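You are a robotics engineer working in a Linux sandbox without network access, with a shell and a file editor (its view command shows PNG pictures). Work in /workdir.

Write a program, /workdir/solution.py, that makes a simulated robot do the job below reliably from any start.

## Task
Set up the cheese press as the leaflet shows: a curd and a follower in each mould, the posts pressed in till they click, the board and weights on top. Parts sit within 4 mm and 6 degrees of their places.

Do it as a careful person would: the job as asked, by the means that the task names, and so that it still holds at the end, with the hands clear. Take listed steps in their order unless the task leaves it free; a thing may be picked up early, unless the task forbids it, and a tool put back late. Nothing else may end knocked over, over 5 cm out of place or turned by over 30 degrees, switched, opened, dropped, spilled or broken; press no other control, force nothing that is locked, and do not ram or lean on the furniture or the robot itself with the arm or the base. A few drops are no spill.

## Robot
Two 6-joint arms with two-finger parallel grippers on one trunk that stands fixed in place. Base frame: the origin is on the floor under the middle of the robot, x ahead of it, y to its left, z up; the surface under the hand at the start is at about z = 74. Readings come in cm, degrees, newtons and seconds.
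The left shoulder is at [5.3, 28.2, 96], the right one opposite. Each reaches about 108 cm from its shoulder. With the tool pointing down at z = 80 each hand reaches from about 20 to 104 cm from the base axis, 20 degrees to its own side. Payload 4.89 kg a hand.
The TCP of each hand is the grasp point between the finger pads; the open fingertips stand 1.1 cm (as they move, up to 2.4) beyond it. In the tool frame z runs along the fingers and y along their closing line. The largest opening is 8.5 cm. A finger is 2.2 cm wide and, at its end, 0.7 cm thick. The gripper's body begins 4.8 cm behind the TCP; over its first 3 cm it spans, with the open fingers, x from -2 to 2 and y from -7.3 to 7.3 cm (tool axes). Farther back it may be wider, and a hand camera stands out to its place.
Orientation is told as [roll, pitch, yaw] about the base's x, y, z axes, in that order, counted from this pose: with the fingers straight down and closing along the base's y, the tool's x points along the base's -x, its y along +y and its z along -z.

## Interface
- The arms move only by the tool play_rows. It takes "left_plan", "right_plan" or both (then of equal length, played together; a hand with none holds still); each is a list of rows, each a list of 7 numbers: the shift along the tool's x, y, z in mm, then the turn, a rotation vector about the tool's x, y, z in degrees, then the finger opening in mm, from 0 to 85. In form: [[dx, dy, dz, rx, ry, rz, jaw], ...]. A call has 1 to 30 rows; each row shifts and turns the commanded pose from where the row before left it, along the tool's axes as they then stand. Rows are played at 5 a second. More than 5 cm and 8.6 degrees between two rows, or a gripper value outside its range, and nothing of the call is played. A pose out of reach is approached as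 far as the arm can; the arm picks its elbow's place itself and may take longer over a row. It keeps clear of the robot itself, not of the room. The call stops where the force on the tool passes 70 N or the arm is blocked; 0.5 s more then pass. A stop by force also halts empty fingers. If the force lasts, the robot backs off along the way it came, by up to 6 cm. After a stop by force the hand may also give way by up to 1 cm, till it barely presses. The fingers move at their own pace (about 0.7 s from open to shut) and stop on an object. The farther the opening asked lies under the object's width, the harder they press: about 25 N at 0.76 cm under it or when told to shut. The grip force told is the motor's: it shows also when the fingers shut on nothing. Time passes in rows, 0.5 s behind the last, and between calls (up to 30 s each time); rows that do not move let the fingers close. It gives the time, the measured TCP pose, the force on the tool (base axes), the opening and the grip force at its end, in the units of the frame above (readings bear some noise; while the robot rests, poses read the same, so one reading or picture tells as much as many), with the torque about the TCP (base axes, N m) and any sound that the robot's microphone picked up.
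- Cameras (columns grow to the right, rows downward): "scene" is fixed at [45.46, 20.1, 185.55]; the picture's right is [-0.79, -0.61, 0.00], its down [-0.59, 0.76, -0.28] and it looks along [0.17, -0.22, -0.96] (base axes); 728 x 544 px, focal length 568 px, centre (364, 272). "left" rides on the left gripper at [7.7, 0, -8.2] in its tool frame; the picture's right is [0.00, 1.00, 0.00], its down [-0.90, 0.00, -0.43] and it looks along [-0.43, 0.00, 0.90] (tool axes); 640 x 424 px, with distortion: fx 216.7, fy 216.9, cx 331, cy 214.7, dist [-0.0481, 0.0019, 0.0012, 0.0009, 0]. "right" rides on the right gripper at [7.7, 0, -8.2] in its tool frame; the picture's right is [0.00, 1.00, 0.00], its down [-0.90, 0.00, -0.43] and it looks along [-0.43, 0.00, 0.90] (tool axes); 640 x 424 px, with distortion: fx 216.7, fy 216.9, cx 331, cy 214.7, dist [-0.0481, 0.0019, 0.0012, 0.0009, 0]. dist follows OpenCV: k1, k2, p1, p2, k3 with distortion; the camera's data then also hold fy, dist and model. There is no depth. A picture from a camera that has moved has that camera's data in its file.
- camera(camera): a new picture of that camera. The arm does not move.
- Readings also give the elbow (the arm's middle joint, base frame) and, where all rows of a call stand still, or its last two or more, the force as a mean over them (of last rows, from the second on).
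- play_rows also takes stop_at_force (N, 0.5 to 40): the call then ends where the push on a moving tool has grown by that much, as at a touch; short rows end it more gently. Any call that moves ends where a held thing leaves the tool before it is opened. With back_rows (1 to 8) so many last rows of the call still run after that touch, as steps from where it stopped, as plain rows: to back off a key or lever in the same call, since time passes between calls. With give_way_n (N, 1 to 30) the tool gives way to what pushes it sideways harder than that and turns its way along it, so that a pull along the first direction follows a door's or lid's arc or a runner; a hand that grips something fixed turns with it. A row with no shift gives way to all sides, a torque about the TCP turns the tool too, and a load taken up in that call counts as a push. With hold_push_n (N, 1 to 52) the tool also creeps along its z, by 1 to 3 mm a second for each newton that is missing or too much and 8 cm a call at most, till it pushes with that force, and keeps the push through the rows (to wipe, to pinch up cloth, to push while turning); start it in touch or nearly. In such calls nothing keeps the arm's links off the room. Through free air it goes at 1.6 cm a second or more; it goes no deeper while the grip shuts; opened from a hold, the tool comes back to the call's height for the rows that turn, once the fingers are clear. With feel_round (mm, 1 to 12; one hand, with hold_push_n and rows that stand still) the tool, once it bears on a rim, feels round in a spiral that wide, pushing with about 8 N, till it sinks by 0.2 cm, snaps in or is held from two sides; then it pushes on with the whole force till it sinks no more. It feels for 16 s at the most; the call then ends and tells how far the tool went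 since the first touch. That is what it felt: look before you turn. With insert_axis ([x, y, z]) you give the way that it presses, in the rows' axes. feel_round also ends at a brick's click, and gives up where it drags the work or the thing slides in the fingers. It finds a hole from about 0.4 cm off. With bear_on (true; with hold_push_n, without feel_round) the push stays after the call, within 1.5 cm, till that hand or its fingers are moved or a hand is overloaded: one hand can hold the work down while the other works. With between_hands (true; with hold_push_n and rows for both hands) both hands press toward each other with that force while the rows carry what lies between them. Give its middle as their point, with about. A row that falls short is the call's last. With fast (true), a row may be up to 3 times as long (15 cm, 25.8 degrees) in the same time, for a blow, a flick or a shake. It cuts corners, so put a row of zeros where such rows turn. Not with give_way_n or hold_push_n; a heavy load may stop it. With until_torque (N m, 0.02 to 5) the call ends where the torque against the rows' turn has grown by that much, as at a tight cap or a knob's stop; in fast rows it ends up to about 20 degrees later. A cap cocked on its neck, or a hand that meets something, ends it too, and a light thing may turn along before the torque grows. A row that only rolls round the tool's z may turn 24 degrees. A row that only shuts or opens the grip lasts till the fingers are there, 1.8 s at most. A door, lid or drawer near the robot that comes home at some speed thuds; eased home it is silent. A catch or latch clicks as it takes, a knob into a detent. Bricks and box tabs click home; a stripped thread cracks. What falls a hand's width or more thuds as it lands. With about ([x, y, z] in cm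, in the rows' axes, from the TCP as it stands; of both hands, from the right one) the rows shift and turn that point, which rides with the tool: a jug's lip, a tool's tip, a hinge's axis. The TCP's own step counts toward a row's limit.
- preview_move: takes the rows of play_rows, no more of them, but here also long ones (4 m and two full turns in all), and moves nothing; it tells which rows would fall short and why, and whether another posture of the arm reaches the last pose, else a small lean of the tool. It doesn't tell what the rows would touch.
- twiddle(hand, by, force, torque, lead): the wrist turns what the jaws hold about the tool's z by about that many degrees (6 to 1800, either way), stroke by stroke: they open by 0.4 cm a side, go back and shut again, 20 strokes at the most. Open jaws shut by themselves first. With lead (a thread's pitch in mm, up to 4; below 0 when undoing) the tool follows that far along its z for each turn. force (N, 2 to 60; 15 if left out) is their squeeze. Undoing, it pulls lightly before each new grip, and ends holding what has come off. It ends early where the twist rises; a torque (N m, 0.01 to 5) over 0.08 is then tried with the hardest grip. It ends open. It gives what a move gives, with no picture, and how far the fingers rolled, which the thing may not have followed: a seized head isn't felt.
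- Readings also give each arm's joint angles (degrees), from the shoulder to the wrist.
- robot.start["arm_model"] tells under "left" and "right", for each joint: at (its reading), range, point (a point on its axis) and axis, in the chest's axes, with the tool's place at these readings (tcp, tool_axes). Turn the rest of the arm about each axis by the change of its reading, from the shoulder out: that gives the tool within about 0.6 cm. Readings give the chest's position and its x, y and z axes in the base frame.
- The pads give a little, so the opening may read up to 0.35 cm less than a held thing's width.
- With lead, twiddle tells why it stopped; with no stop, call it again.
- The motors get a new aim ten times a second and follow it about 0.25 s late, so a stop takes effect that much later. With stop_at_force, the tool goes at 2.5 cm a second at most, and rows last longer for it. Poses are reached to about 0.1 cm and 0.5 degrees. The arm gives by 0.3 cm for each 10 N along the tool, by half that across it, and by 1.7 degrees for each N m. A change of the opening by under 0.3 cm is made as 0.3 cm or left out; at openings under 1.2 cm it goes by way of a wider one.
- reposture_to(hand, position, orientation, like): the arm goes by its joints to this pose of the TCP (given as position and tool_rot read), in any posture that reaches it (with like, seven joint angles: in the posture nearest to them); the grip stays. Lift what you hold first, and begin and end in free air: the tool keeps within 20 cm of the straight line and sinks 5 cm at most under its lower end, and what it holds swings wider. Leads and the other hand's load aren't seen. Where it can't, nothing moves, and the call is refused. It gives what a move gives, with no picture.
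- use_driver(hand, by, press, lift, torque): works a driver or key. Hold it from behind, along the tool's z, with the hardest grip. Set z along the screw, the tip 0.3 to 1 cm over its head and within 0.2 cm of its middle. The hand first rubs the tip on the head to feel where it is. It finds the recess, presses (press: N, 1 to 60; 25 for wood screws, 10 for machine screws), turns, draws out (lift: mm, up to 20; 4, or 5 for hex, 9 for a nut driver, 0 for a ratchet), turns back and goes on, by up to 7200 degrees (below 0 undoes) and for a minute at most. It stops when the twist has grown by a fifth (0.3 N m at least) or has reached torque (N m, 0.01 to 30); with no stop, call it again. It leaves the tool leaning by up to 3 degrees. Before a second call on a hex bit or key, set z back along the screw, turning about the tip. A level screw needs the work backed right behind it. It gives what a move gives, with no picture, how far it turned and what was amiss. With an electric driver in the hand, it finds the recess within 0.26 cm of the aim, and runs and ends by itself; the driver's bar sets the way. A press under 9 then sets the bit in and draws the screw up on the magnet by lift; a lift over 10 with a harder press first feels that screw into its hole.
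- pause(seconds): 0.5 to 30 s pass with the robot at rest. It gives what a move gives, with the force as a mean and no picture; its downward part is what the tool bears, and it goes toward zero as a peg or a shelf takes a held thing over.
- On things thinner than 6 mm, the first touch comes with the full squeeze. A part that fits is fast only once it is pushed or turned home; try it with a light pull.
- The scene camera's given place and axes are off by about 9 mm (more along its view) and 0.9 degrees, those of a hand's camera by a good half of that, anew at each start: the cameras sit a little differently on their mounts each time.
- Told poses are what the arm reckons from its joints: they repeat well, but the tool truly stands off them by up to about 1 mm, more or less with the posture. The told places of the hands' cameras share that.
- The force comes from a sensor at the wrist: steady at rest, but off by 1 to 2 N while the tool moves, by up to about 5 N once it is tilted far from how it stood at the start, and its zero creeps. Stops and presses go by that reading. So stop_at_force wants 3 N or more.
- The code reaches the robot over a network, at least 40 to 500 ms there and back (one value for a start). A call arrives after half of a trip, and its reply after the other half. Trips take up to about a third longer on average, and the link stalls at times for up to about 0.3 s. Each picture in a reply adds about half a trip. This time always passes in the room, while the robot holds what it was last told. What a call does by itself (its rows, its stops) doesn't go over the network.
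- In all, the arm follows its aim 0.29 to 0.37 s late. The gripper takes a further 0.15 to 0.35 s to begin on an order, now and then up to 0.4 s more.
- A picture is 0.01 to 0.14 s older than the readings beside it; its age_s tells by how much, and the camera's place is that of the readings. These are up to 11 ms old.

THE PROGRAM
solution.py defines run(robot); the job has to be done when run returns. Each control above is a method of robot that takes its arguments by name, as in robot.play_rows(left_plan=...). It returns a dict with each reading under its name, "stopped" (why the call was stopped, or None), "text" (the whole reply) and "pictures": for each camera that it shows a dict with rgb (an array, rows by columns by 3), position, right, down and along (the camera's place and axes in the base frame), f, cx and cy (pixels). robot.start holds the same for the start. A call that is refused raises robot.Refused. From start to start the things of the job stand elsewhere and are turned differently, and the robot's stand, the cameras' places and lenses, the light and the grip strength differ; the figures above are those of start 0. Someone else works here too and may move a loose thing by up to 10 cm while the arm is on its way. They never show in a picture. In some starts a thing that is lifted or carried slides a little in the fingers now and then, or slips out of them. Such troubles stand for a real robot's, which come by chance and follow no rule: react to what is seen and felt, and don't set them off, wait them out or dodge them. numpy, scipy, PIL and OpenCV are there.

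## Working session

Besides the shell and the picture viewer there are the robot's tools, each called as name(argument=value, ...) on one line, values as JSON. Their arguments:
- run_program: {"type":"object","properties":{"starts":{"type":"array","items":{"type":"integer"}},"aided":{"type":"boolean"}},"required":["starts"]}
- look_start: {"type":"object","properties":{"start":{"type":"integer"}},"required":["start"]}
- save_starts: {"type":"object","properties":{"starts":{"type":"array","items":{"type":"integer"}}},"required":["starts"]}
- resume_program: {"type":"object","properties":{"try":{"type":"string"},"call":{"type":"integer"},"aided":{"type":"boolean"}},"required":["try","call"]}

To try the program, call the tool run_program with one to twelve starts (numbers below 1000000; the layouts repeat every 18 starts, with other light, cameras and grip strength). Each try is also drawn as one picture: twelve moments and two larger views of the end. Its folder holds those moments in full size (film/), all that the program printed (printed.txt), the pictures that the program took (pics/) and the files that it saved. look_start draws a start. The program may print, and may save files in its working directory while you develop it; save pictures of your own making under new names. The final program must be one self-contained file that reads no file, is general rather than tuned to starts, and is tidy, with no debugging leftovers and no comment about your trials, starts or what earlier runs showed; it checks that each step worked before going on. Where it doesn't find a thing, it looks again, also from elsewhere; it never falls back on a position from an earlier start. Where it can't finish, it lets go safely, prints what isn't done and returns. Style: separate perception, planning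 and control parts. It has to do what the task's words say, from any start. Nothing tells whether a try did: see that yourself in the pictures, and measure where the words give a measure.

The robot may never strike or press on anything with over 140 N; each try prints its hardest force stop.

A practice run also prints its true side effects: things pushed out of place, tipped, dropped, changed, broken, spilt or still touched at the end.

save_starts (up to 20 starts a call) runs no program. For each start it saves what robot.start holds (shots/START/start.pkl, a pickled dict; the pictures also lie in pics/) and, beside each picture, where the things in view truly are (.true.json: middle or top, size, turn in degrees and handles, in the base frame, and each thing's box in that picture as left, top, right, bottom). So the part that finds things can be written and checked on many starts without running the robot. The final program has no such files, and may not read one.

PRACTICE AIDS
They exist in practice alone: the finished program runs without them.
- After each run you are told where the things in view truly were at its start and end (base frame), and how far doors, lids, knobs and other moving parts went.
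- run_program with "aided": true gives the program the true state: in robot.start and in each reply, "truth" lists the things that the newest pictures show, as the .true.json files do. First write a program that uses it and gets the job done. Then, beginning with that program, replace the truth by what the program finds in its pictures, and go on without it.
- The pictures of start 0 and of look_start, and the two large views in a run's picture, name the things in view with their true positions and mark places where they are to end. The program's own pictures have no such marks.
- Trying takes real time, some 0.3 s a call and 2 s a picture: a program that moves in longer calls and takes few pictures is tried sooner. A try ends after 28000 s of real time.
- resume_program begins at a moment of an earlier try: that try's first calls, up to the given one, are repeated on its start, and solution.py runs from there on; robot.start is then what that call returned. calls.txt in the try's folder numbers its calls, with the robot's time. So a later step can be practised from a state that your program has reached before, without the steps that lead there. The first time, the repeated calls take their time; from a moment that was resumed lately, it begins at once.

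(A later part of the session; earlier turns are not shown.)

```bash
cd /workdir; cut -c1-330 runs/*_start7/printed.txt | head -150
```

```text
l go [ 35.  55. 105.] [0, 0, 0] -> [ 34.95  54.99 105.03] [0.0, 0.0, -0.1] F [ 0.  -0.5 -0.2] [0.06, -0.02, -0.01] w 8.52 0.1 t 2.8 None 
r go [ 35. -60. 105.] [0, 0, 0] -> [ 35.02 -59.98 104.9 ] [0.0, 0.0, 0.0] F [ 0.   0.2 -0.2] [-0.02, 0.02, 0.0] w 8.52 0.1 t 6.5 None 
r go [ 78.69 -26.26  90.  ] [0, 0, 104.0] -> [ 78.66 -26.24  89.99] [0.0, -0.2, 104.1] F [-0.3 -0.3  0.2] [0.02, -0.06, 0.0] w 2.56 0.0 t 10.8 None 
r go [ 78.69 -26.26  77.33] None -> [ 78.73 -26.19  77.31] [-0.1, -0.2, 104.1] F [-0.3 -0.2  0.6] [0.03, -0.01, 0.02] w 2.56 0.1 t 13.8 None 
r grip 0 -> [ 78.73 -26.19  77.32] [0.0, -0.2, 104.1] F [0.1 0.1 0.6] [-0.02, 0.01, 0.01] w 0.28 24.8 t 16.0 None 
r go [ 78.69 -26.26  88.  ] None -> [ 78.69 -26.24  88.01] [-0.2, -0.2, 104.1] F [ 0.  -0.2 -2.1] [0.03, -0.07, -0.01] w 0.28 24.4 t 18.5 None 
   TRUTH heldpan [([72.5, -27.8, 85.6], -76.0, 1, [84.5, 86.7])]
r go [63.97 -4.16 88.  ] [0, 0, -6.0] -> [63.92 -4.15 88.  ] [0.3, 0.1, -6.0] F [ 0.1 -0.2 -1.5] [-0.01, 0.0, -0.01] w 0.28 24.2 t 22.9 None 
r go [63.97 -4.16 81.5 ] None -> [63.96 -4.17 81.55] [0.3, 0.1, -5.9] F [ 0.   0.1 -1.3] [-0.1, 0.01, 0.02] w 0.28 24.5 t 25.0 None 
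   TRUTH overbase [([64.6, 2.1, 79.2], 174.0, 1, [78.1, 80.3])]
r go [63.97 -4.16 79.8 ] None -> [63.95 -4.15 80.32] [0.3, -0.1, -6.0] F [-0.1 -0.1  0.9] [-0.01, 0.02, 0.02] w 0.28 24.6 t 28.0 stopped in row 10 (right hand): the force on the tool changed by as much as was asked; the commanded pose now lies on the row's line, as far along as the tool got stopped in row 10 (right hand): the fo
   TRUTH on [([64.6, 2.1, 78.0], 174.0, 0, [77.0, 79.0])]
r grip 15 -> [63.95 -4.15 80.32] [0.3, -0.2, -6.0] F [-0.5  0.1  0.3] [-0.03, -0.07, 0.01] w 1.48 0.0 t 30.2 None 
r go [63.95 -4.15 92.  ] None -> [63.95 -4.17 92.02] [0.3, -0.2, -6.0] F [ 0.   0.3 -1. ] [-0.07, 0.02, 0.0] w 1.48 0.0 t 32.1 None 
   TRUTH placedpan [([64.6, 2.1, 78.0], 174.0, 0, [77.0, 79.0])]
r go [ 56.5 -20.   92. ] [0, 0, 0] -> [ 56.5  -19.99  92.  ] [0.0, 0.1, -0.1] F [ 0.1  0.1 -0.2] [0.0, 0.03, 0.02] w 8.52 0.1 t 34.5 None 
r go [ 56.5 -20.   80.6] None -> [ 56.47 -20.02  80.53] [0.0, 0.1, 0.0] F [-0.1  0.2  0.3] [-0.03, 0.0, 0.03] w 8.52 0.1 t 37.4 None 
r grip 64 -> [ 56.56 -20.01  80.56] [0.0, 0.1, -0.1] F [-0.3  0.2  0.2] [-0.03, -0.04, 0.01] w 6.44 0.0 t 39.5 None 
r grip 60 -> [ 56.56 -20.01  80.56] [0.0, 0.1, -0.1] F [-0.3  0.3  0.5] [-0.05, -0.03, 0.01] w 6.04 0.1 t 41.4 None 
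r grip 57 -> [ 56.56 -20.01  80.56] [0.0, 0.1, -0.1] F [-0.3  0.2  0.2] [-0.03, -0.03, 0.01] w 5.72 0.0 t 42.9 None 
r grip 54 -> [ 56.56 -20.01  80.56] [0.0, 0.1, -0.1] F [-0.3  0.1  0.4] [-0.02, -0.04, 0.01] w 5.44 0.0 t 44.4 None 
r go [ 56.5 -20.   92. ] None -> [ 56.54 -20.    91.97] [0.0, 0.1, -0.1] F [-0.1 -0.1 -0.7] [0.02, -0.01, 0.0] w 5.44 0.1 t 46.9 None 
   TRUTH heldmould [([64.1, -23.3, 77.3], -23.0, 0, [74.0, 80.6]), ([67.1, -43.6, 77.3], -18.0, 0, [74.0, 80.6])]
r go [68.23 -0.5  92.  ] None -> [68.22 -0.52 92.02] [0.0, 0.1, -0.1] F [-0.6  0.1  0.1] [-0.03, -0.08, 0.01] w 5.44 0.1 t 49.7 None 
r go [68.23 -0.5  85.5 ] None -> [68.2  -0.52 85.47] [0.0, 0.1, -0.1] F [-0.8  0.6  0.4] [-0.08, -0.09, 0.02] w 5.44 0.0 t 51.8 None 
   TRUTH overpan [([64.1, -23.3, 77.3], -23.0, 0, [74.0, 80.6]), ([67.1, -43.6, 77.3], -18.0, 0, [74.0, 80.6])]
r go [68.23 -0.5  83.3 ] None -> [68.19 -0.51 83.35] [0.0, 0.1, -0.1] F [-0.7  0.7  0.4] [-0.1, -0.09, 0.01] w 5.44 0.1 t 55.9 None 
   TRUTH on [([64.1, -23.3, 77.3], -23.0, 0, [74.0, 80.6]), ([67.1, -43.6, 77.3], -18.0, 0, [74.0, 80.6])]
r grip 72 -> [68.19 -0.51 83.35] [0.0, 0.1, -0.1] F [-0.5  0.3  0.2] [-0.05, -0.06, 0.01] w 7.24 0.1 t 58.1 None 
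r go [68.23 -0.5  92.  ] None -> [68.22 -0.51 92.08] [0.0, 0.0, -0.1] F [ 0.3  0.2 -0.5] [-0.03, 0.05, 0.0] w 7.24 0.0 t 59.8 None 
   TRUTH placedmould [([64.1, -23.3, 77.3], -23.0, 0, [74.0, 80.6]), ([67.1, -43.6, 77.3], -18.0, 0, [74.0, 80.6])]
r go [ 67.1 -43.6  92. ] [0, 0, 0] -> [ 67.1  -43.63  91.98] [0.0, 0.1, -0.1] F [-0.1  0.3  0. ] [-0.06, 0.0, 0.01] w 8.52 0.0 t 63.4 None 
r go [ 67.1 -43.6  80.6] None -> [ 67.16 -43.62  80.58] [0.0, 0.1, -0.1] F [-0.1  0.3  0. ] [-0.05, 0.01, 0.03] w 8.52 0.1 t 66.2 None 
r grip 64 -> [ 67.16 -43.62  80.58] [0.0, 0.1, -0.1] F [-0.2  0.3  0.2] [-0.05, -0.01, 0.03] w 6.44 0.2 t 68.2 None 
r grip 60 -> [ 67.16 -43.62  80.58] [0.0, 0.1, -0.1] F [-0.1  0.3  0. ] [-0.04, 0.02, 0.03] w 6.04 0.0 t 70.1 None 
r grip 57 -> [ 67.16 -43.62  80.6 ] [0.0, 0.1, -0.1] F [-0.1  0.3  0.6] [-0.04, 0.0, 0.02] w 5.96 17.7 t 71.6 None 
r grip 54 -> [ 67.16 -43.62  80.6 ] [0.0, 0.1, -0.1] F [-0.1  0.4  0.2] [-0.03, 0.0, 0.02] w 5.96 18.1 t 73.1 None 
r go [ 67.1 -43.6  92. ] None -> [ 67.17 -43.62  91.98] [0.0, 0.1, -0.1] F [-0.2  0.4 -0.8] [-0.08, -0.01, -0.02] w 5.96 17.9 t 75.6 None 
   TRUTH heldmould [([64.1, -23.3, 77.3], -23.0, 0, [74.0, 80.6]), ([67.1, -43.6, 88.7], -18.0, 0, [85.4, 92.0])]
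r go [60.57  0.3  92.  ] None -> [60.59  0.32 92.05] [0.1, 0.1, 0.0] F [-0.3  0.  -0.5] [0.0, -0.04, 0.01] w 5.96 18.1 t 79.2 None 
r go [60.57  0.3  85.5 ] None -> [60.6   0.27 85.56] [0.0, 0.1, -0.1] F [-0.2  0.2 -0.2] [-0.03, -0.02, 0.01] w 5.96 18.3 t 81.3 None 
   TRUTH overpan [([64.1, -23.3, 77.3], -23.0, 0, [74.0, 80.6]), ([60.6, 0.3, 82.2], -18.0, 0, [78.9, 85.5])]
r go [60.57  0.3  83.3 ] None -> [60.62  0.26 83.99] [0.0, 0.1, -0.1] F [-0.2  0.4  1.7] [-0.05, -0.01, 0.03] w 5.96 18.2 t 84.7 stopped in row 12 (right hand): the force on the tool changed by as much as was asked; the commanded pose now lies on the row's line, as far along as the tool got stopped in row 12 (right hand): the fo
   TRUTH on [([64.1, -23.3, 77.3], -23.0, 0, [74.0, 80.6]), ([60.6, 0.2, 80.7], -18.0, 0, [77.4, 84.0])]
r grip 72 -> [60.62  0.26 83.99] [0.0, 0.1, -0.1] F [-0.1  0.3  0.7] [-0.03, 0.0, 0.03] w 7.2 0.1 t 87.1 None 
r go [60.62  0.26 92.  ] None -> [60.6   0.27 91.99] [0.0, 0.1, -0.1] F [-0.1  0.4  0. ] [-0.06, -0.02, 0.0] w 7.2 0.2 t 88.8 None 
   TRUTH placedmould [([64.1, -23.3, 77.3], -23.0, 0, [74.0, 80.6]), ([60.6, 0.2, 80.7], -18.0, 0, [77.4, 84.0])]
r go [ 44.2 -27.4  92. ] [0, 0, 0] -> [ 44.2  -27.44  91.94] [0.0, 0.1, -0.1] F [0.  0.6 0.3] [-0.07, 0.01, 0.01] w 8.48 0.0 t 92.1 None 
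r go [ 44.2 -27.4  79.4] None -> [ 44.28 -27.44  79.36] [0.0, 0.1, 0.0] F [-0.3  0.2  0.6] [-0.03, -0.03, 0.02] w 8.48 0.1 t 95.1 None 
r grip 55 -> [ 44.28 -27.44  79.37] [0.0, 0.1, -0.1] F [-0.3  0.3  0.7] [-0.04, -0.04, 0.03] w 5.48 0.1 t 97.3 None 
r grip 52 -> [ 44.28 -27.44  79.37] [0.0, 0.1, -0.1] F [-0.4  0.2  0.6] [-0.03, -0.05, 0.03] w 5.2 0.1 t 98.8 None 
r grip 49 -> [ 44.28 -27.44  79.37] [0.0, 0.1, -0.1] F [-0.1  0.4  0.8] [-0.02, -0.01, 0.02] w 4.88 0.0 t 100.3 None 
r grip 46 -> [ 44.28 -27.44  79.39] [0.0, 0.1, -0.1] F [-0.6  0.3  1.4] [-0.04, -0.05, 0.03] w 4.64 1.3 t 101.8 None 
r go [ 44.2 -27.4  92. ] None -> [ 44.22 -27.42  91.93] [0.0, 0.1, -0.1] F [-0.3 -0.4 -0.6] [0.04, -0.03, 0.0] w 4.64 0.8 t 104.5 None 
   TRUTH heldcurd [([44.2, -27.4, 89.3], 96.0, 0, [87.3, 91.3]), ([44.4, -9.4, 76.0], -142.0, 0, [74.0, 78.0])]
r go [68.23 -0.5  92.  ] None -> [68.19 -0.47 91.99] [0.0, 0.1, 0.0] F [-0.7  0.1 -0.8] [-0.01, -0.09, 0.02] w 4.64 0.9 t 107.9 None 
r go [68.23 -0.5  89.  ] None -> [68.19 -0.48 88.99] [0.0, 0.1, -0.1] F [-0.2  0.2 -0.2] [-0.03, -0.02, 0.03] w 4.64 1.1 t 109.7 None 
   TRUTH overmould [([68.1, -0.5, 86.4], 96.0, 0, [84.4, 88.4]), ([44.4, -9.4, 76.0], -142.0, 0, [74.0, 78.0])]
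r go [68.23 -0.5  86.2 ] None -> [68.19 -0.47 86.22] [0.0, 0.1, -0.1] F [-0.4  0.4 -0.1] [-0.08, -0.05, 0.02] w 4.64 1.0 t 113.3 None 
   TRUTH on [([68.2, -0.5, 83.6], 96.0, 0, [81.6, 85.6]), ([44.4, -9.4, 76.0], -142.0, 0, [74.0, 78.0])]
r grip 60 -> [68.19 -0.47 86.23] [0.0, 0.1, -0.1] F [-0.3  0.6  0.5] [-0.11, -0.05, 0.02] w 6.04 0.0 t 115.5 None 
r go [68.23 -0.5  92.  ] None -> [68.18 -0.48 92.02] [0.0, 0.1, 0.0] F [-1.   0.4 -0.4] [-0.06, -0.14, 0.0] w 6.04 0.1 t 117.2 None 
   TRUTH placedcurd [([68.2, -0.5, 79.4], 98.0, 0, [77.4, 81.4]), ([44.4, -9.4, 76.0], -142.0, 0, [74.0, 78.0])]
r go [44.4 -9.4 92. ] [0, 0, 0] -> [44.42 -9.44 91.97] [0.1, 0.1, -0.1] F [0.2 0.5 0. ] [-0.06, 0.03, 0.01] w 8.52 0.1 t 120.0 None 
r go [44.4 -9.4 78.6] None -> [44.4  -9.41 78.58] [0.0, 0.1, 0.0] F [-0.1  0.1  0.7] [0.0, 0.01, 0.01] w 8.52 0.1 t 123.0 None 
r grip 54 -> [44.4  -9.41 78.59] [0.0, 0.1, 0.0] F [0.1 0.1 0.7] [-0.02, 0.03, 0.02] w 5.44 0.1 t 124.9 None 
r grip 51 -> [44.4  -9.41 78.59] [0.0, 0.1, 0.0] F [-0.2  0.2  0.6] [-0.04, -0.01, 0.01] w 5.12 0.0 t 126.5 None 
r grip 48 -> [44.4  -9.41 78.59] [0.0, 0.1, 0.0] F [0.1 0.2 0.3] [-0.04, 0.04, 0.02] w 4.88 0.3 t 128.0 None 
r grip 45 -> [44.4  -9.41 78.62] [0.0, 0.1, -0.1] F [0.  0.3 1.4] [-0.03, 0.02, 0.0] w 4.52 1.1 t 129.7 None 
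r grip 42 -> [44.4  -9.4  78.63] [0.0, 0.1, -0.1] F [-0.3  0.3  1.2] [-0.07, -0.02, 0.02] w 4.36 3.3 t 131.6 None 
r grip 0 -> [44.41 -9.4  78.74] [0.1, 0.1, 0.1] F [-1.  -0.1  4.2] [-0.02, 0.03, -0.02] w 3.08 22.3 t 133.5 None 
r go [44.4 -9.4 92. ] None -> [44.4  -9.39 91.94] [0.2, -0.2, 0.2] F [-0.2  0.6 -1.4] [-0.1, -0.01, -0.01] w 2.32 24.2 t 136.9 None 
   TRUTH heldcurd [([68.2, -0.5, 79.4], 98.0, 0, [77.4, 81.4]), ([44.3, -9.4, 89.2], -140.0, 0, [87.1, 91.2])]
r go [60.57  0.3  92.  ] None -> [60.5   0.35 91.99] [0.2, -0.2, 0.2] F [-0.8 -0.1 -0.6] [0.01, -0.12, 0.0] w 2.32 23.8 t 139.5 None 
r go [60.57  0.3  89.  ] None -> [60.55  0.34 88.98] [0.2, -0.2, 0.2] F [-0.3  0.3 -0.2] [-0.05, -0.02, 0.04] w 2.32 23.5 t 141.2 None 
   TRUTH overmould [([68.2, -0.5, 79.4], 98.0, 0, [77.4, 81.4]), ([60.5, 0.3, 86.2], -141.0, 0, [84.2, 88.2])]
r go [60.57  0.3  86.2 ] None -> [60.58  0.38 86.24] [0.2, -0.2, 0.2] F [ 0.   0.  -0.3] [-0.01, 0.0, 0.01] w 2.32 23.3 t 144.8 None 
   TRUTH on [([68.2, -0.5, 79.4], 98.0, 0, [77.4, 81.4]), ([60.5, 0.4, 83.4], -141.0, 0, [81.4, 85.4])]
r grip 60 -> [60.58  0.38 86.24] [0.2, -0.2, 0.2] F [-0.2  0.7  0.4] [-0.11, -0.02, 0.01] w 6.04 0.1 t 147.2 None 
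r go [60.57  0.3  92.  ] None -> [60.56  0.36 92.01] [0.2, -0.2, 0.2] F [-0.4  0.2 -0.3] [-0.03, -0.06, 0.0] w 6.04 0.2 t 148.9 None 
   TRUTH placedcurd [([68.2, -0.5, 79.4], 98.0, 0, [77.4, 81.4]), ([60.8, 0.2, 79.8], -159.0, 0, [77.8, 81.8])]
r go [ 50.6 -44.6  95. ] [0, 0, 0] -> [ 50.6  -44.54  94.89] [0.2, -0.2, 0.2] F [-0.6  0.5  0.1] [-0.08, -0.08, 0.01] w 6.04 0.0 t 152.7 None 
r go [ 50.6 -44.6  79.8] None -> [ 50.64 -44.59  79.69] [0.2, -0.2, 0.2] F [-0.3  0.4  0.3] [-0.06, -0.04, 0.01] w 6.04 0.1 t 155.9 None 
r grip 0 -> [ 50.64 -44.59  79.71] [0.2, -0.2, 0.2] F [-0.5  0.3  0.5] [-0.04, -0.07, 0.01] w 2.6 29.3 t 158.2 None 
r go [ 50.6 -44.6  95. ] None -> [ 50.62 -44.58  94.9 ] [0.2, -0.2, 0.2] F [-0.7  0.1 -0.9] [-0.02, -0.09, 0.0] w 2.6 28.8 t 161.1 None 
   TRUTH heldfol [([50.6, -44.6, 92.1], -108.0, 0, [89.2, 95.0]), ([58.8, -30.1, 76.9], -172.0, 0, [74.0, 79.8])]
r go [68.23 -0.5  95.  ] None -> [68.07 -0.4  94.99] [0.2, -0.2, 0.2] F [-0.5 -0.1 -0.1] [-0.01, -0.06, 0.0] w 2.6 29.0 t 164.9 None 
r go [68.23 -0.5  90.5 ] None -> [68.12 -0.41 90.5 ] [0.2, -0.2, 0.2] F [0.  0.5 0.2] [-0.08, 0.01, 0.01] w 2.6 28.7 t 166.9 None 
   TRUTH overmould [([68.1, -0.4, 87.7], -108.0, 0, [84.8, 90.6]), ([58.8, -30.1, 76.9], -172.0, 0, [74.0, 79.8])]
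r go [68.23 -0.5  86.5 ] None -> [68.15 -0.38 87.01] [0.2, -0.2, 0.2] F [-0.2  0.1  0.4] [-0.02, -0.01, 0.01] w 2.6 28.8 t 170.8 stopped in row 15 (right hand): the force on the tool changed by as much as was asked; the commanded pose now lies on the row's line, as far along as the tool got stopped in row 15 (right hand): the fo
   TRUTH on [([68.1, -0.4, 84.2], -108.0, 0, [81.3, 87.1]), ([58.8, -30.1, 76.9], -172.0, 0, [74.0, 79.8])]
r grip 45 -> [68.15 -0.38 87.06] [0.2, -0.2, 0.2] F [-0.2  0.   0.1] [0.0, -0.01, 0.0] w 4.56 0.1 t 173.1 None 
r go [68.15 -0.38 95.  ] None -> [68.13 -0.4  95.01] [0.2, -0.2, 0.2] F [-0.2  0.2  0. ] [-0.04, -0.03, 0.0] w 4.56 0.0 t 174.8 None 
   TRUTH placedfol [([68.1, -0.4, 84.3], -108.0, 0, [81.4, 87.2]), ([58.8, -30.1, 76.9], -172.0, 0, [74.0, 79.8])]
r go [ 58.8 -30.1  95. ] [0, 0, 0] -> [ 58.76 -30.1   94.98] [0.2, -0.2, 0.2] F [0.  0.5 0.2] [-0.09, 0.04, -0.01] w 6.04 0.0 t 177.8 None 
r go [ 58.8 -30.1  79.8] None -> [ 58.75 -30.09  79.81] [0.2, -0.2, 0.2] F [-0.3  0.2  0.6] [-0.02, -0.02, 0.02] w 6.04 0.0 t 181.1 None 
r grip 0 -> [ 58.75 -30.08  79.83] [0.2, -0.2, 0.2] F [-0.1  0.1  1. ] [-0.01, 0.02, 0.02] w 2.56 28.9 t 183.4 None 
r go [ 58.8 -30.1  95. ] None -> [ 58.75 -30.05  95.  ] [0.2, -0.2, 0.2] F [-0.3  0.3 -0.8] [-0.04, -0.03, -0.02] w 2.56 29.4 t 186.3 None 
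   TRUTH heldfol [([68.1, -0.4, 84.3], -108.0, 0, [81.4, 87.2]), ([58.8, -30.1, 92.1], -172.0, 0, [89.2, 95.0])]
r go [60.57  0.3  95.  ] None -> [60.49  0.32 95.04] [-0.1, -0.1, 0.1] F [ 0.1 -0.1  0.1] [0.0, 0.02, 0.0] w 2.56 28.2 t 189.3 None 
r go [60.57  0.3  90.5 ] None -> [60.51  0.31 90.48] [-0.2, -0.1, 0.2] F [-0.3  0.7 -0.1] [-0.12, -0.04, 0.04] w 2.56 28.5 t 191.2 None 
   TRUTH overmould [([68.1, -0.4, 84.3], -108.0, 0, [81.4, 87.2]), ([60.6, 0.3, 87.6], -172.0, 0, [84.6, 90.5])]
r go [60.57  0.3  86.5 ] None -> [60.52  0.33 87.55] [-0.2, -0.1, 0.1] F [-0.2  0.4 -0.4] [-0.06, -0.01, 0.01] w 2.56 29.2 t 194.7 stopped in row 13 (right hand): the force on the tool changed by as much as was asked; the commanded pose now lies on the row's line, as far along as the tool got stopped in row 13 (right hand): the 
   TRUTH on [([68.1, -0.4, 84.3], -108.0, 0, [81.4, 87.2]), ([60.6, 0.3, 84.6], -172.0, 0, [81.7, 87.6])]
r grip 45 -> [60.49  0.23 87.62] [-0.1, -0.1, 0.2] F [0.  0.3 0.1] [-0.03, 0.0, 0.02] w 4.56 0.1 t 197.0 None 
r go [60.52  0.33 95.  ] None -> [60.52  0.26 95.02] [-0.1, -0.1, 0.2] F [ 0.1  0.4 -0.5] [-0.06, 0.04, -0.02] w 4.56 0.1 t 198.7 None 
   TRUTH placedfol [([68.1, -0.4, 84.3], -108.0, 0, [81.4, 87.2]), ([60.6, 0.3, 84.7], -172.0, 0, [81.8, 87.6])]
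r go [ 35. -60. 105.] [0, 0, 0] -> [ 34.9  -59.99 104.91] [-0.1, 0.1, -0.3] F [0.1 0.4 0.1] [-0.05, 0.03, 0.0] w 4.56 0.0 t 203.3 None 
l go [76. 30. 98.] [0, 0, 0] -> [75.97 29.94 97.97] [0.1, -0.1, 0.0] F [ 0.  -0.2 -0.6] [0.02, -0.03, 0.01] w 4.04 0.1 t 206.8 None 
l go [76.  30.  90.4] None -> [75.94 29.9  90.44] [0.1, -0.1, 0.0] F [ 0.3 -0.2  0.1] [0.02, 0.03, 0.01] w 4.04 0.1 t 209.2 None 
l grip 0 -> [75.94 29.9  90.45] [0.1, -0.2, 0.0] F [ 0.1 -0.6  0.1] [0.05, 0.0, 0.02] w 1.6 28.8 t 211.3 None 
l go [ 76.  30. 108.] None -> [ 75.93  29.97 108.04] [0.1, -0.1, 0.0] F [-0.2 -0.4 -0.8] [0.06, -0.06, 0.0] w 1.6 28.3 t 214.4 None 
   TRUTH heldpost [([76.0, 30.0, 100.7], -91.0, 0, [92.7, 108.8]), ([76.0, 25.0, 83.1], -91.0, 0, [75.1, 91.2]), ([75.9, 20.0, 83.1], -91.0, 0, [75.1, 91.2]), ([75.8, 15.0, 83.1], -91.0, 0, [75.1, 91.2])]
l go [ 73.68  -5.6  108.  ] None -> [ 73.49  -5.63 108.02] [0.1, -0.1, 0.0] F [ 0.1 -0.4 -0.9] [0.04, 0.0, 0.01] w 1.6 28.6 t 217.6 None 
l go [73.68 -5.6  93.  ] None -> [73.6  -5.63 93.02] [0.1, -0.1, 0.0] F [ 0.5 -0.1 -0.3] [0.02, 0.03, 0.0] w 1.56 28.8 t 220.5 None 
   TRUTH overhole [([73.7, -5.6, 85.7], -101.0, 0, [77.7, 93.8]), ([76.0, 25.0, 83.1], -91.0, 0, [75.1, 91.2]), ([75.9, 20.0, 83.1], -91.0, 0, [75.1, 91.2]), ([75.8, 15.0, 83.1], -91.0, 0, [75.1, 91.2])]
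l go [73.68 -5.6  89.5 ] None -> [73.57 -5.64 90.97] [0.1, -0.2, 0.0] F [ 0.2 -0.8  0.8] [0.09, -0.05, 0.01] w 1.56 29.0 t 224.4 stopped in row 14 (left hand): the force on the tool changed by as much as was asked; the commanded pose now lies on the row's line, as far along as the tool got stopped in row 14 (left hand): the forc
   TRUTH on [([73.7, -5.6, 83.7], -101.0, 0, [75.6, 91.7]), ([76.0, 25.0, 83.1], -91.0, 0, [75.1, 91.2]), ([75.9, 20.0, 83.1], -91.0, 0, [75.1, 91.2]), ([75.8, 15.0, 83.1], -91.0, 0, [75.1, 91.2])]
l push 10 -> [73.62 -5.68 90.95] [0.1, -0.2, 0.0] F [-0.6 -0.3  9.1] [0.13, 0.01, 0.02] w 1.56 28.6 t 226.8 None 
l push 20 -> [73.57 -5.68 90.84] [0.0, -0.5, 0.0] F [-4.1  1.6 19.5] [0.15, 0.01, 0.03] w 1.56 28.7 t 228.9 None heard: snap
l push 30 -> [73.67 -5.7  89.3 ] [0.0, -0.5, 0.0] F [-0.9  1.5 17.6] [0.09, 0.04, 0.0] w 1.56 28.4 t 231.0 None 
l push 45 -> [73.73 -5.69 86.77] [0.0, -0.6, 0.0] F [-1.2  2.7 31.5] [0.19, 0.16, -0.01] w 1.56 28.7 t 233.1 None 
   TRUTH pushed [([73.7, -5.6, 83.6], -101.0, 0, [75.5, 91.6]), ([76.0, 25.0, 83.1], -91.0, 0, [75.1, 91.2]), ([75.9, 20.0, 83.1], -91.0, 0, [75.1, 91.2]), ([75.8, 15.0, 83.1], -91.0, 0, [75.1, 91.2])]
l grip 40 -> [73.74 -5.67 86.79] [0.0, -0.5, -0.1] F [ 0.  -0.1  0.5] [0.02, -0.02, -0.01] w 4.04 0.1 t 236.4 None 
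l go [73.73 -5.69 98.  ] None -> [73.65 -5.66 96.15] [0.0, 0.0, -0.1] F [ 0.2 -0.6 -0.5] [0.09, 0.01, -0.02] w 4.04 0.0 t 238.3 None 
   TRUTH placedpost [([73.7, -5.6, 83.6], -101.0, 0, [75.5, 91.6]), ([76.0, 25.0, 83.1], -91.0, 0, [75.1, 91.2]), ([75.9, 20.0, 83.1], -91.0, 0, [75.1, 91.2]), ([75.8, 15.0, 83.1], -91.0, 0, [75.1, 91.2])]
l go [76. 25. 98.] [0, 0, 0] -> [75.94 24.99 96.11] [-0.2, 0.5, -0.1] F [ 0.1 -0.5 -0.3] [0.06, -0.01, 0.0] w 4.04 0.1 t 241.3 None 
l go [76.  25.  90.4] None -> [75.96 25.   89.  ] [-0.9, 0.3, -0.1] F [ 0.1 -0.2 10.4] [-0.42, 0.06, 0.03] w 4.12 1.0 t 244.0 None 
l grip 0 -> [76.03 24.98 89.07] [-0.7, 0.4, -0.1] F [ 0.   0.4 11. ] [-0.3, 0.04, 0.01] w 1.6 28.6 t 246.1 None 
l go [ 76.  25. 108.] None -> [ 76.03  24.99 106.12] [-0.1, 0.7, -0.1] F [ 0.5 -0.5 -0.7] [0.06, 0.03, 0.0] w 1.6 28.8 t 249.2 None 
   TRUTH heldpost [([73.7, -5.6, 83.6], -101.0, 0, [75.5, 91.6]), ([76.0, 25.0, 100.2], -91.0, 0, [92.1, 108.3]), ([75.9, 20.0, 83.2], -91.0, 0, [75.1, 91.2]), ([75.8, 15.0, 83.1], -91.0, 0, [75.1, 91.2])]
l go [ 54.18  -3.55 108.  ] None -> [ 54.17  -3.47 106.38] [-0.1, 0.7, -0.1] F [ 0.4 -0.3 -0.9] [0.05, 0.02, -0.01] w 1.6 28.7 t 252.4 None 
l go [54.18 -3.55 93.  ] None -> [54.07 -3.51 91.34] [-0.1, 0.7, -0.1] F [ 0.3 -0.1 -0.8] [-0.01, 0.01, 0.01] w 1.6 28.3 t 255.4 None 
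   TRUTH overhole [([73.7, -5.6, 83.6], -101.0, 0, [75.5, 91.6]), ([54.1, -3.5, 85.4], -91.0, 0, [77.4, 93.5]), ([75.9, 20.0, 83.1], -91.0, 0, [75.1, 91.2]), ([75.8, 15.0, 83.1], -91.0, 0, [75.1, 91.2])]
l go [54.18 -3.55 89.5 ] None -> [54.06 -3.48 90.94] [-0.1, 0.6, -0.1] F [ 0.5 -0.4  0.7] [0.07, 0.01, 0.0] w 1.6 28.9 t 257.5 stopped in row 6 (left hand): the force on the tool changed by as much as was asked; the commanded pose now lies on the row's line, as far along as the tool got stopped in row 6 (left hand): the force on
   TRUTH on [([73.7, -5.6, 83.6], -101.0, 0, [75.5, 91.6]), ([54.1, -3.5, 85.0], -91.0, 0, [77.0, 93.1]), ([75.9, 20.0, 83.1], -91.0, 0, [75.1, 91.2]), ([75.8, 15.0, 83.1], -91.0, 0, [75.1, 91.2])]
l feel -> [54.04 -3.54 90.8 ] [0.2, 0.2, -0.7] F [0.9 0.2 8.2] [0.12, -0.01, 0.01] w 1.6 28.7 t 275.3 None the left tool went since the first touch: [-0.06, -0.05, -0.16]
   TRUTH pushed [([73.7, -5.6, 83.6], -101.0, 0, [75.5, 91.6]), ([54.0, -3.5, 85.0], -90.0, 1, [77.0, 93.1]), ([75.9, 20.0, 83.1], -91.0, 0, [75.1, 91.2]), ([75.8, 15.0, 83.1], -91.0, 0, [75.1, 91.2])]
l grip 40 -> [54.04 -3.54 90.8 ] [0.2, 0.2, -0.6] F [ 0.  -0.4 -0.2] [0.04, 0.0, 0.01] w 4.04 0.1 t 278.1 None 
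l go [54.04 -3.54 98.  ] None -> [54.03 -3.45 97.65] [0.2, 0.7, -0.1] F [ 0.2 -0.3 -0.6] [0.05, -0.02, 0.0] w 4.04 0.1 t 279.8 None 
   TRUTH placedpost [([73.7, -5.6, 83.6], -101.0, 0, [75.5, 91.6]), ([59.2, -21.7, 74.8], -66.0, 90, [73.8, 75.7]), ([75.9, 20.0, 83.1], -91.0, 0, [75.1, 91.2]), ([75.8, 15.0, 83.1], -91.0, 0, [75.1, 91.2])]
l go [75.9 20.  98. ] [0, 0, 0] -> [75.65 20.35 97.36] [-0.3, 0.6, 0.7] F [ 0.1 -0.8 -0.6] [0.08, 0.0, 0.01] w 4.04 0.0 t 283.0 None 
l go [75.9 20.  90.4] None -> [75.56 20.27 89.82] [-0.3, 0.6, 0.7] F [ 0.1 -0.6 -0.4] [0.1, 0.0, 0.0] w 4.04 0.0 t 285.5 None 
l grip 0 -> [75.55 20.25 89.75] [-0.5, 0.6, 0.7] F [ 0.1 -1.2 -0.5] [-0.07, 0.02, 0.03] w 1.6 29.1 t 287.6 None 
l go [ 75.9  20.  108. ] None -> [ 75.71  20.37 107.37] [-0.3, 0.6, 0.7] F [ 0.4 -0.1 -0.8] [0.02, 0.05, 0.0] w 1.6 28.6 t 290.7 None 
   TRUTH heldpost [([73.7, -5.6, 83.6], -101.0, 0, [75.5, 91.6]), ([59.2, -21.7, 74.8], -66.0, 90, [73.8, 75.7]), ([76.0, 20.3, 100.8], -91.0, 1, [92.7, 108.9]), ([75.8, 15.0, 83.1], -91.0, 0, [75.1, 91.2])]
l go [ 74.62   3.35 108.  ] None -> [ 74.61   3.71 107.5 ] [-0.3, 0.6, 0.7] F [ 0.2 -0.1 -0.8] [-0.01, -0.01, 0.0] w 1.6 28.7 t 293.1 None 
l go [74.62  3.35 93.  ] None -> [74.49  3.64 92.46] [-0.3, 0.6, 0.7] F [ 0.2 -0.4 -0.6] [0.06, -0.01, 0.01] w 1.6 29.0 t 296.0 None 
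   TRUTH overhole [([73.7, -5.6, 83.6], -101.0, 0, [75.5, 91.6]), ([59.2, -21.7, 74.8], -66.0, 90, [73.8, 75.7]), ([74.8, 3.6, 85.9], -91.0, 1, [77.8, 93.9]), ([75.8, 15.0, 83.1], -91.0, 0, [75.1, 91.2])]
l go [74.62  3.35 89.5 ] None -> [74.51  3.62 91.62] [-0.3, 0.5, 0.7] F [ 0.4 -0.7 -0.1] [0.06, -0.03, 0.01] w 1.6 28.7 t 298.7 stopped in row 8 (left hand): the force on the tool changed by as much as was asked; the commanded pose now lies on the row's line, as far along as the tool got stopped in row 8 (left hand): the force o
```

```bash
cd /workdir; sed 's/stopped in row.*/STOP/' runs/003_start7/printed.txt | cut -c1-190  | sed -n '152,157p;172,176p;180,204p'; D=runs/003_start7; ls $D | grep pkl | tr '\n' ' '; cat > dev/show.py <<'E'
import pickle,sys,glob,numpy as np,cv2
from PIL import Image
out=sys.argv[1]; fs=sys.argv[2:]
ims=[]
for f in fs:
    im=pickle.load(open(f,'rb'))['pic']['rgb'].copy() if f.endswith('pkl') else np.array(Image.open(f).convert('RGB'))
    im=cv2.resize(im,(640,424),interpolation=cv2.INTER_CUBIC)
    cv2.putText(im,f.split('/')[-1],(5,20),0,.6,(255,0,255),2); ims.append(im)
n=3 if len(ims)>4 or len(ims)==3 else 2
while len(ims)%n: ims.append(ims[0]*0)
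Image.fromarray(np.vstack([np.hstack(ims[i:i+n]) for i in range(0,len(ims),n)])).save(out)
E
python3 dev/show.py pics/a.png $(for n in heldpan placedpan overpan placedmould heldcurd heldfol placedfol heldpost overhole heldboard overposts overpeg; do if [ $n = overpan -o $n = placedmould -o $n = placedfol ]; then ls $D/*_$n.pkl | tail -1; else ls $D/*_$n.pkl | head -1; fi; done)
```

```text
l push 10 -> [74.53  3.57 91.62] [-0.2, 0.3, 0.8] F [ 0.  -0.2  8.5] [0.12, -0.03, 0.01] w 1.6 29.0 t 301.1 None 
l push 20 -> [74.6   3.54 91.58] [-0.3, 0.0, 0.8] F [-0.3 -0.2 18.5] [0.14, -0.08, 0.0] w 1.6 29.0 t 303.2 None 
l push 30 -> [74.59  3.56 89.72] [-0.2, 0.1, 0.8] F [-0.3  0.1 17.5] [0.22, 0.05, 0.03] w 1.56 29.1 t 305.3 None 
l push 45 -> [74.62  3.53 88.21] [-0.2, -0.1, 0.8] F [-4.   0.7 41.6] [0.32, 0.2, 0.04] w 1.56 28.6 t 307.4 None 
   TRUTH pushed [([73.7, -5.6, 83.6], -101.0, 0, [75.5, 91.6]), ([59.2, -21.7, 74.8], -66.0, 90, [73.8, 75.7]), ([74.8, 3.6, 85.0], -100.0, 1, [77.0, 93.1]), ([75.8, 15.0, 83.1], -91.0, 0, [
l grip 40 -> [74.69  3.54 88.29] [-0.1, 0.2, 0.8] F [ 0.2 -0.7  1.1] [0.12, 0.03, 0.01] w 4.04 0.0 t 310.5 None 
l grip 40 -> [54.94  5.43 88.4 ] [-0.1, 0.3, 0.8] F [ 0.7 -0.3 -0.5] [0.03, 0.09, 0.01] w 4.04 0.1 t 353.0 None 
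l go [54.96  5.44 98.  ] None -> [54.95  5.43 97.6 ] [-0.1, 0.3, -0.2] F [ 0.4 -0.4 -0.8] [0.06, 0.02, -0.01] w 4.04 0.0 t 354.9 None 
   TRUTH placedpost [([73.7, -5.6, 83.6], -101.0, 0, [75.5, 91.6]), ([59.2, -21.7, 74.8], -66.0, 90, [73.8, 75.7]), ([74.7, 3.3, 83.7], -98.0, 0, [75.6, 91.7]), ([55.2, 5.5, 83.7], -78.0, 0,
l go [63.5 22.  98. ] [0, 0, 45] -> [63.74 21.91 97.59] [0.3, 0.2, 44.1] F [ 0.3 -0.6 -0.3] [0.11, 0.01, 0.0] w 4.04 0.0 t 357.7 None 
l go [63.5 22.  78.3] None -> [63.71 21.87 77.83] [0.3, 0.2, 44.0] F [ 0.2 -0.1 -0.4] [0.02, 0.01, 0.0] w 4.04 0.1 t 361.3 None 
l go [64.4 -0.1 98. ] [0, 0, -54.0] -> [64.28 -0.27 97.58] [-0.2, 0.2, -54.8] F [ 0.1 -0.4 -3.3] [0.05, 0.0, 0.01] w 1.28 28.6 t 371.0 None 
   TRUTH overposts [([64.3, -0.2, 96.1], 176.0, 0, [93.7, 98.6])]
l go [64.4 -0.1 90. ] None -> [64.33 -0.31 95.08] [-0.2, 0.1, -54.9] F [ 2.5 -1.2 -3.7] [-0.03, -0.01, 0.02] w 1.28 28.7 t 374.2 STOP
   TRUTH on [([64.3, -0.2, 93.6], 175.0, 3, [90.5, 96.8])]
l grip 40 -> [64.24 -0.29 95.15] [-0.2, 0.1, -54.9] F [ 0.4 -0.4 -0.4] [0.08, 0.04, 0.0] w 4.04 0.1 t 376.6 None 
l go [ 64.33  -0.31 100.  ] None -> [ 64.23  -0.29 100.04] [-0.2, 0.1, -54.9] F [ 0.3 -0.2 -0.8] [0.02, 0.01, 0.0] w 4.04 0.0 t 378.3 None 
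   TRUTH placedboard [([64.6, -0.2, 89.8], 174.0, 3, [86.9, 92.7])]
l go [ 44.4  45.9 100. ] [0, 0, 90] -> [ 44.39  45.97 100.01] [-0.2, 0.0, 89.8] F [ 0.4 -0.2 -0.6] [0.03, 0.01, 0.0] w 8.52 0.0 t 383.8 None 
l go [44.4 45.9 76.6] None -> [44.41 45.98 76.65] [-0.2, 0.0, 89.7] F [ 0.2 -0.1 -0.1] [0.0, 0.01, 0.01] w 8.52 0.1 t 387.8 None 
l grip 0 -> [44.39 45.96 76.64] [-0.1, 0.0, 89.9] F [ 0.6  0.1 -0.3] [0.0, 0.07, 0.02] w 5.44 28.9 t 389.9 None 
l go [ 44.4  45.9 100. ] None -> [ 44.37  45.97 100.  ] [-0.1, 0.0, 89.9] F [ 0.5 -0.2 -4.7] [0.05, 0.01, 0.0] w 5.44 28.8 t 393.6 None 
   TRUTH heldw [([44.4, 45.9, 98.8], -99.0, 0, [97.4, 100.1]), ([44.0, 36.4, 75.3], 94.0, 0, [74.0, 76.7]), ([46.7, 21.2, 75.3], 132.0, 0, [74.0, 76.7])]
l go [ 64.4  -0.1 100. ] [0, 0, -6] -> [ 64.37  -0.06 100.04] [0.0, -0.3, -6.1] F [ 0.1 -0.3 -5. ] [0.03, -0.04, 0.0] w 5.44 28.8 t 397.6 None 
l go [64.4 -0.1 95.5] None -> [64.36 -0.04 95.52] [0.0, -0.3, -6.1] F [ 0.3 -0.3 -4.6] [0.02, 0.02, 0.02] w 5.44 28.5 t 399.6 None 
   TRUTH overpeg [([64.3, 0.0, 94.3], 165.0, 0, [92.9, 95.6]), ([44.0, 36.4, 75.3], 94.0, 0, [74.0, 76.7]), ([46.7, 21.2, 75.3], 132.0, 0, [74.0, 76.7])]
l go [64.4 -0.1 90. ] None -> [64.42 -0.04 94.75] [0.0, -0.3, -6.1] F [ 0.3 -0.4 -4.5] [0.08, 0.01, 0.01] w 5.44 28.8 t 401.7 STOP
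   TRUTH on [([64.3, 0.0, 93.5], 165.0, 0, [92.1, 94.9]), ([44.0, 36.4, 75.3], 94.0, 0, [74.0, 76.7]), ([46.7, 21.2, 75.3], 132.0, 0, [74.0, 76.7])]
l grip 70 -> [64.42 -0.03 94.75] [0.0, -0.3, -6.1] F [ 0.3 -0.3 -0.4] [0.02, 0.02, 0.0] w 7.0 0.1 t 403.9 None 
l go [ 64.42  -0.04 100.  ] None -> [ 64.4   -0.06 100.02] [0.0, -0.3, -6.1] F [ 0.3 -0.3 -0.6] [0.03, 0.01, 0.0] w 7.0 0.1 t 405.7 None 
   TRUTH placedw [([64.7, -0.1, 90.2], 159.0, 3, [88.6, 91.7]), ([44.0, 36.4, 75.3], 94.0, 0, [74.0, 76.7]), ([46.7, 21.2, 75.3], 132.0, 0, [74.0, 76.7])]
l go [ 44.   36.4 100. ] [0, 0, 90] -> [ 43.93  36.4  100.11] [0.4, -0.1, 90.0] F [-0.1 -0.6 -0.6] [0.1, -0.05, 0.0] w 8.52 0.1 t 409.9 None 
l go [44.  36.4 76.6] None -> [43.82 36.44 76.72] [0.3, 0.0, 90.0] F [ 0.1 -0.5  0. ] [0.06, -0.01, 0.01] w 8.52 0.0 t 413.9 None 
l grip 0 -> [43.8  36.44 76.75] [0.2, -0.1, 90.0] F [-0.1 -0.6  0. ] [0.07, 0.14, 0.0] w 5.48 28.7 t 416.0 None 
l go [ 44.   36.4 100. ] None -> [ 43.9   36.43 100.15] [0.2, -0.1, 90.0] F [ 0.2 -0.3 -5. ] [0.03, 0.0, 0.01] w 5.48 28.7 t 419.7 None 
   TRUTH heldw [([64.7, -0.1, 90.2], 159.0, 3, [88.6, 91.7]), ([43.9, 36.4, 98.8], 94.0, 0, [97.4, 100.1]), ([46.7, 21.2, 75.3], 132.0, 0, [74.0, 76.7])]
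00_s.pkl 01_prepan.pkl 02_atpan.pkl 03_heldpan.pkl 04_overbase.pkl 05_on.pkl 06_placedpan.pkl 07_premould.pkl 08_heldmould.pkl 09_overpan.pkl 10_on.pkl 11_placedmould.pkl 12_premould.pkl 13_heldmould.pkl 14_overpan.pkl 15_on.pkl 16_placedmould.pkl 17_precurd.pkl 18_heldcurd.pkl 19_overmould.pkl 20_on.pkl 21_placedcurd.pkl 22_precurd.pkl 23_heldcurd.pkl 24_overmould.pkl 25_on.pkl 26_placedcurd.pkl 27_prefol.pkl 28_heldfol.pkl 29_overmould.pkl 30_on.pkl 31_placedfol.pkl 32_prefol.pkl 33_heldfol.pkl 34_overmould.pkl 35_on.pkl 36_placedfol.pkl 37_prepost.pkl 38_heldpost.pkl 39_overhole.pkl 40_on.pkl 41_pushed.pkl 42_placedpost.pkl 43_prepost.pkl 44_heldpost.pkl 45_overhole.pkl 46_on.pkl 47_pushed.pkl 48_placedpost.pkl 49_prepost.pkl 50_heldpost.pkl 51_overhole.pkl 52_on.pkl 53_pushed.pkl 54_placedpost.pkl 55_prepost.pkl 56_heldpost.pkl 57_overhole.pkl 58_on.pkl 59_pushed.pkl 60_placedpost.pkl 61_preboard.pkl 62_heldboard.pkl 63_overposts.pkl 64_on.pkl 65_placedboard.pkl 66_prew.pkl 67_heldw.pkl 68_overpeg.pkl 69_on.pkl 70_placedw.pkl 71_prew.pkl 72_heldw.pkl 73_overpeg.pkl 74_on.pkl 75_placedw.pkl 76_prew.pkl 77_heldw.pkl 78_overpeg.pkl 79_on.pkl 80_placedw.pkl 
```

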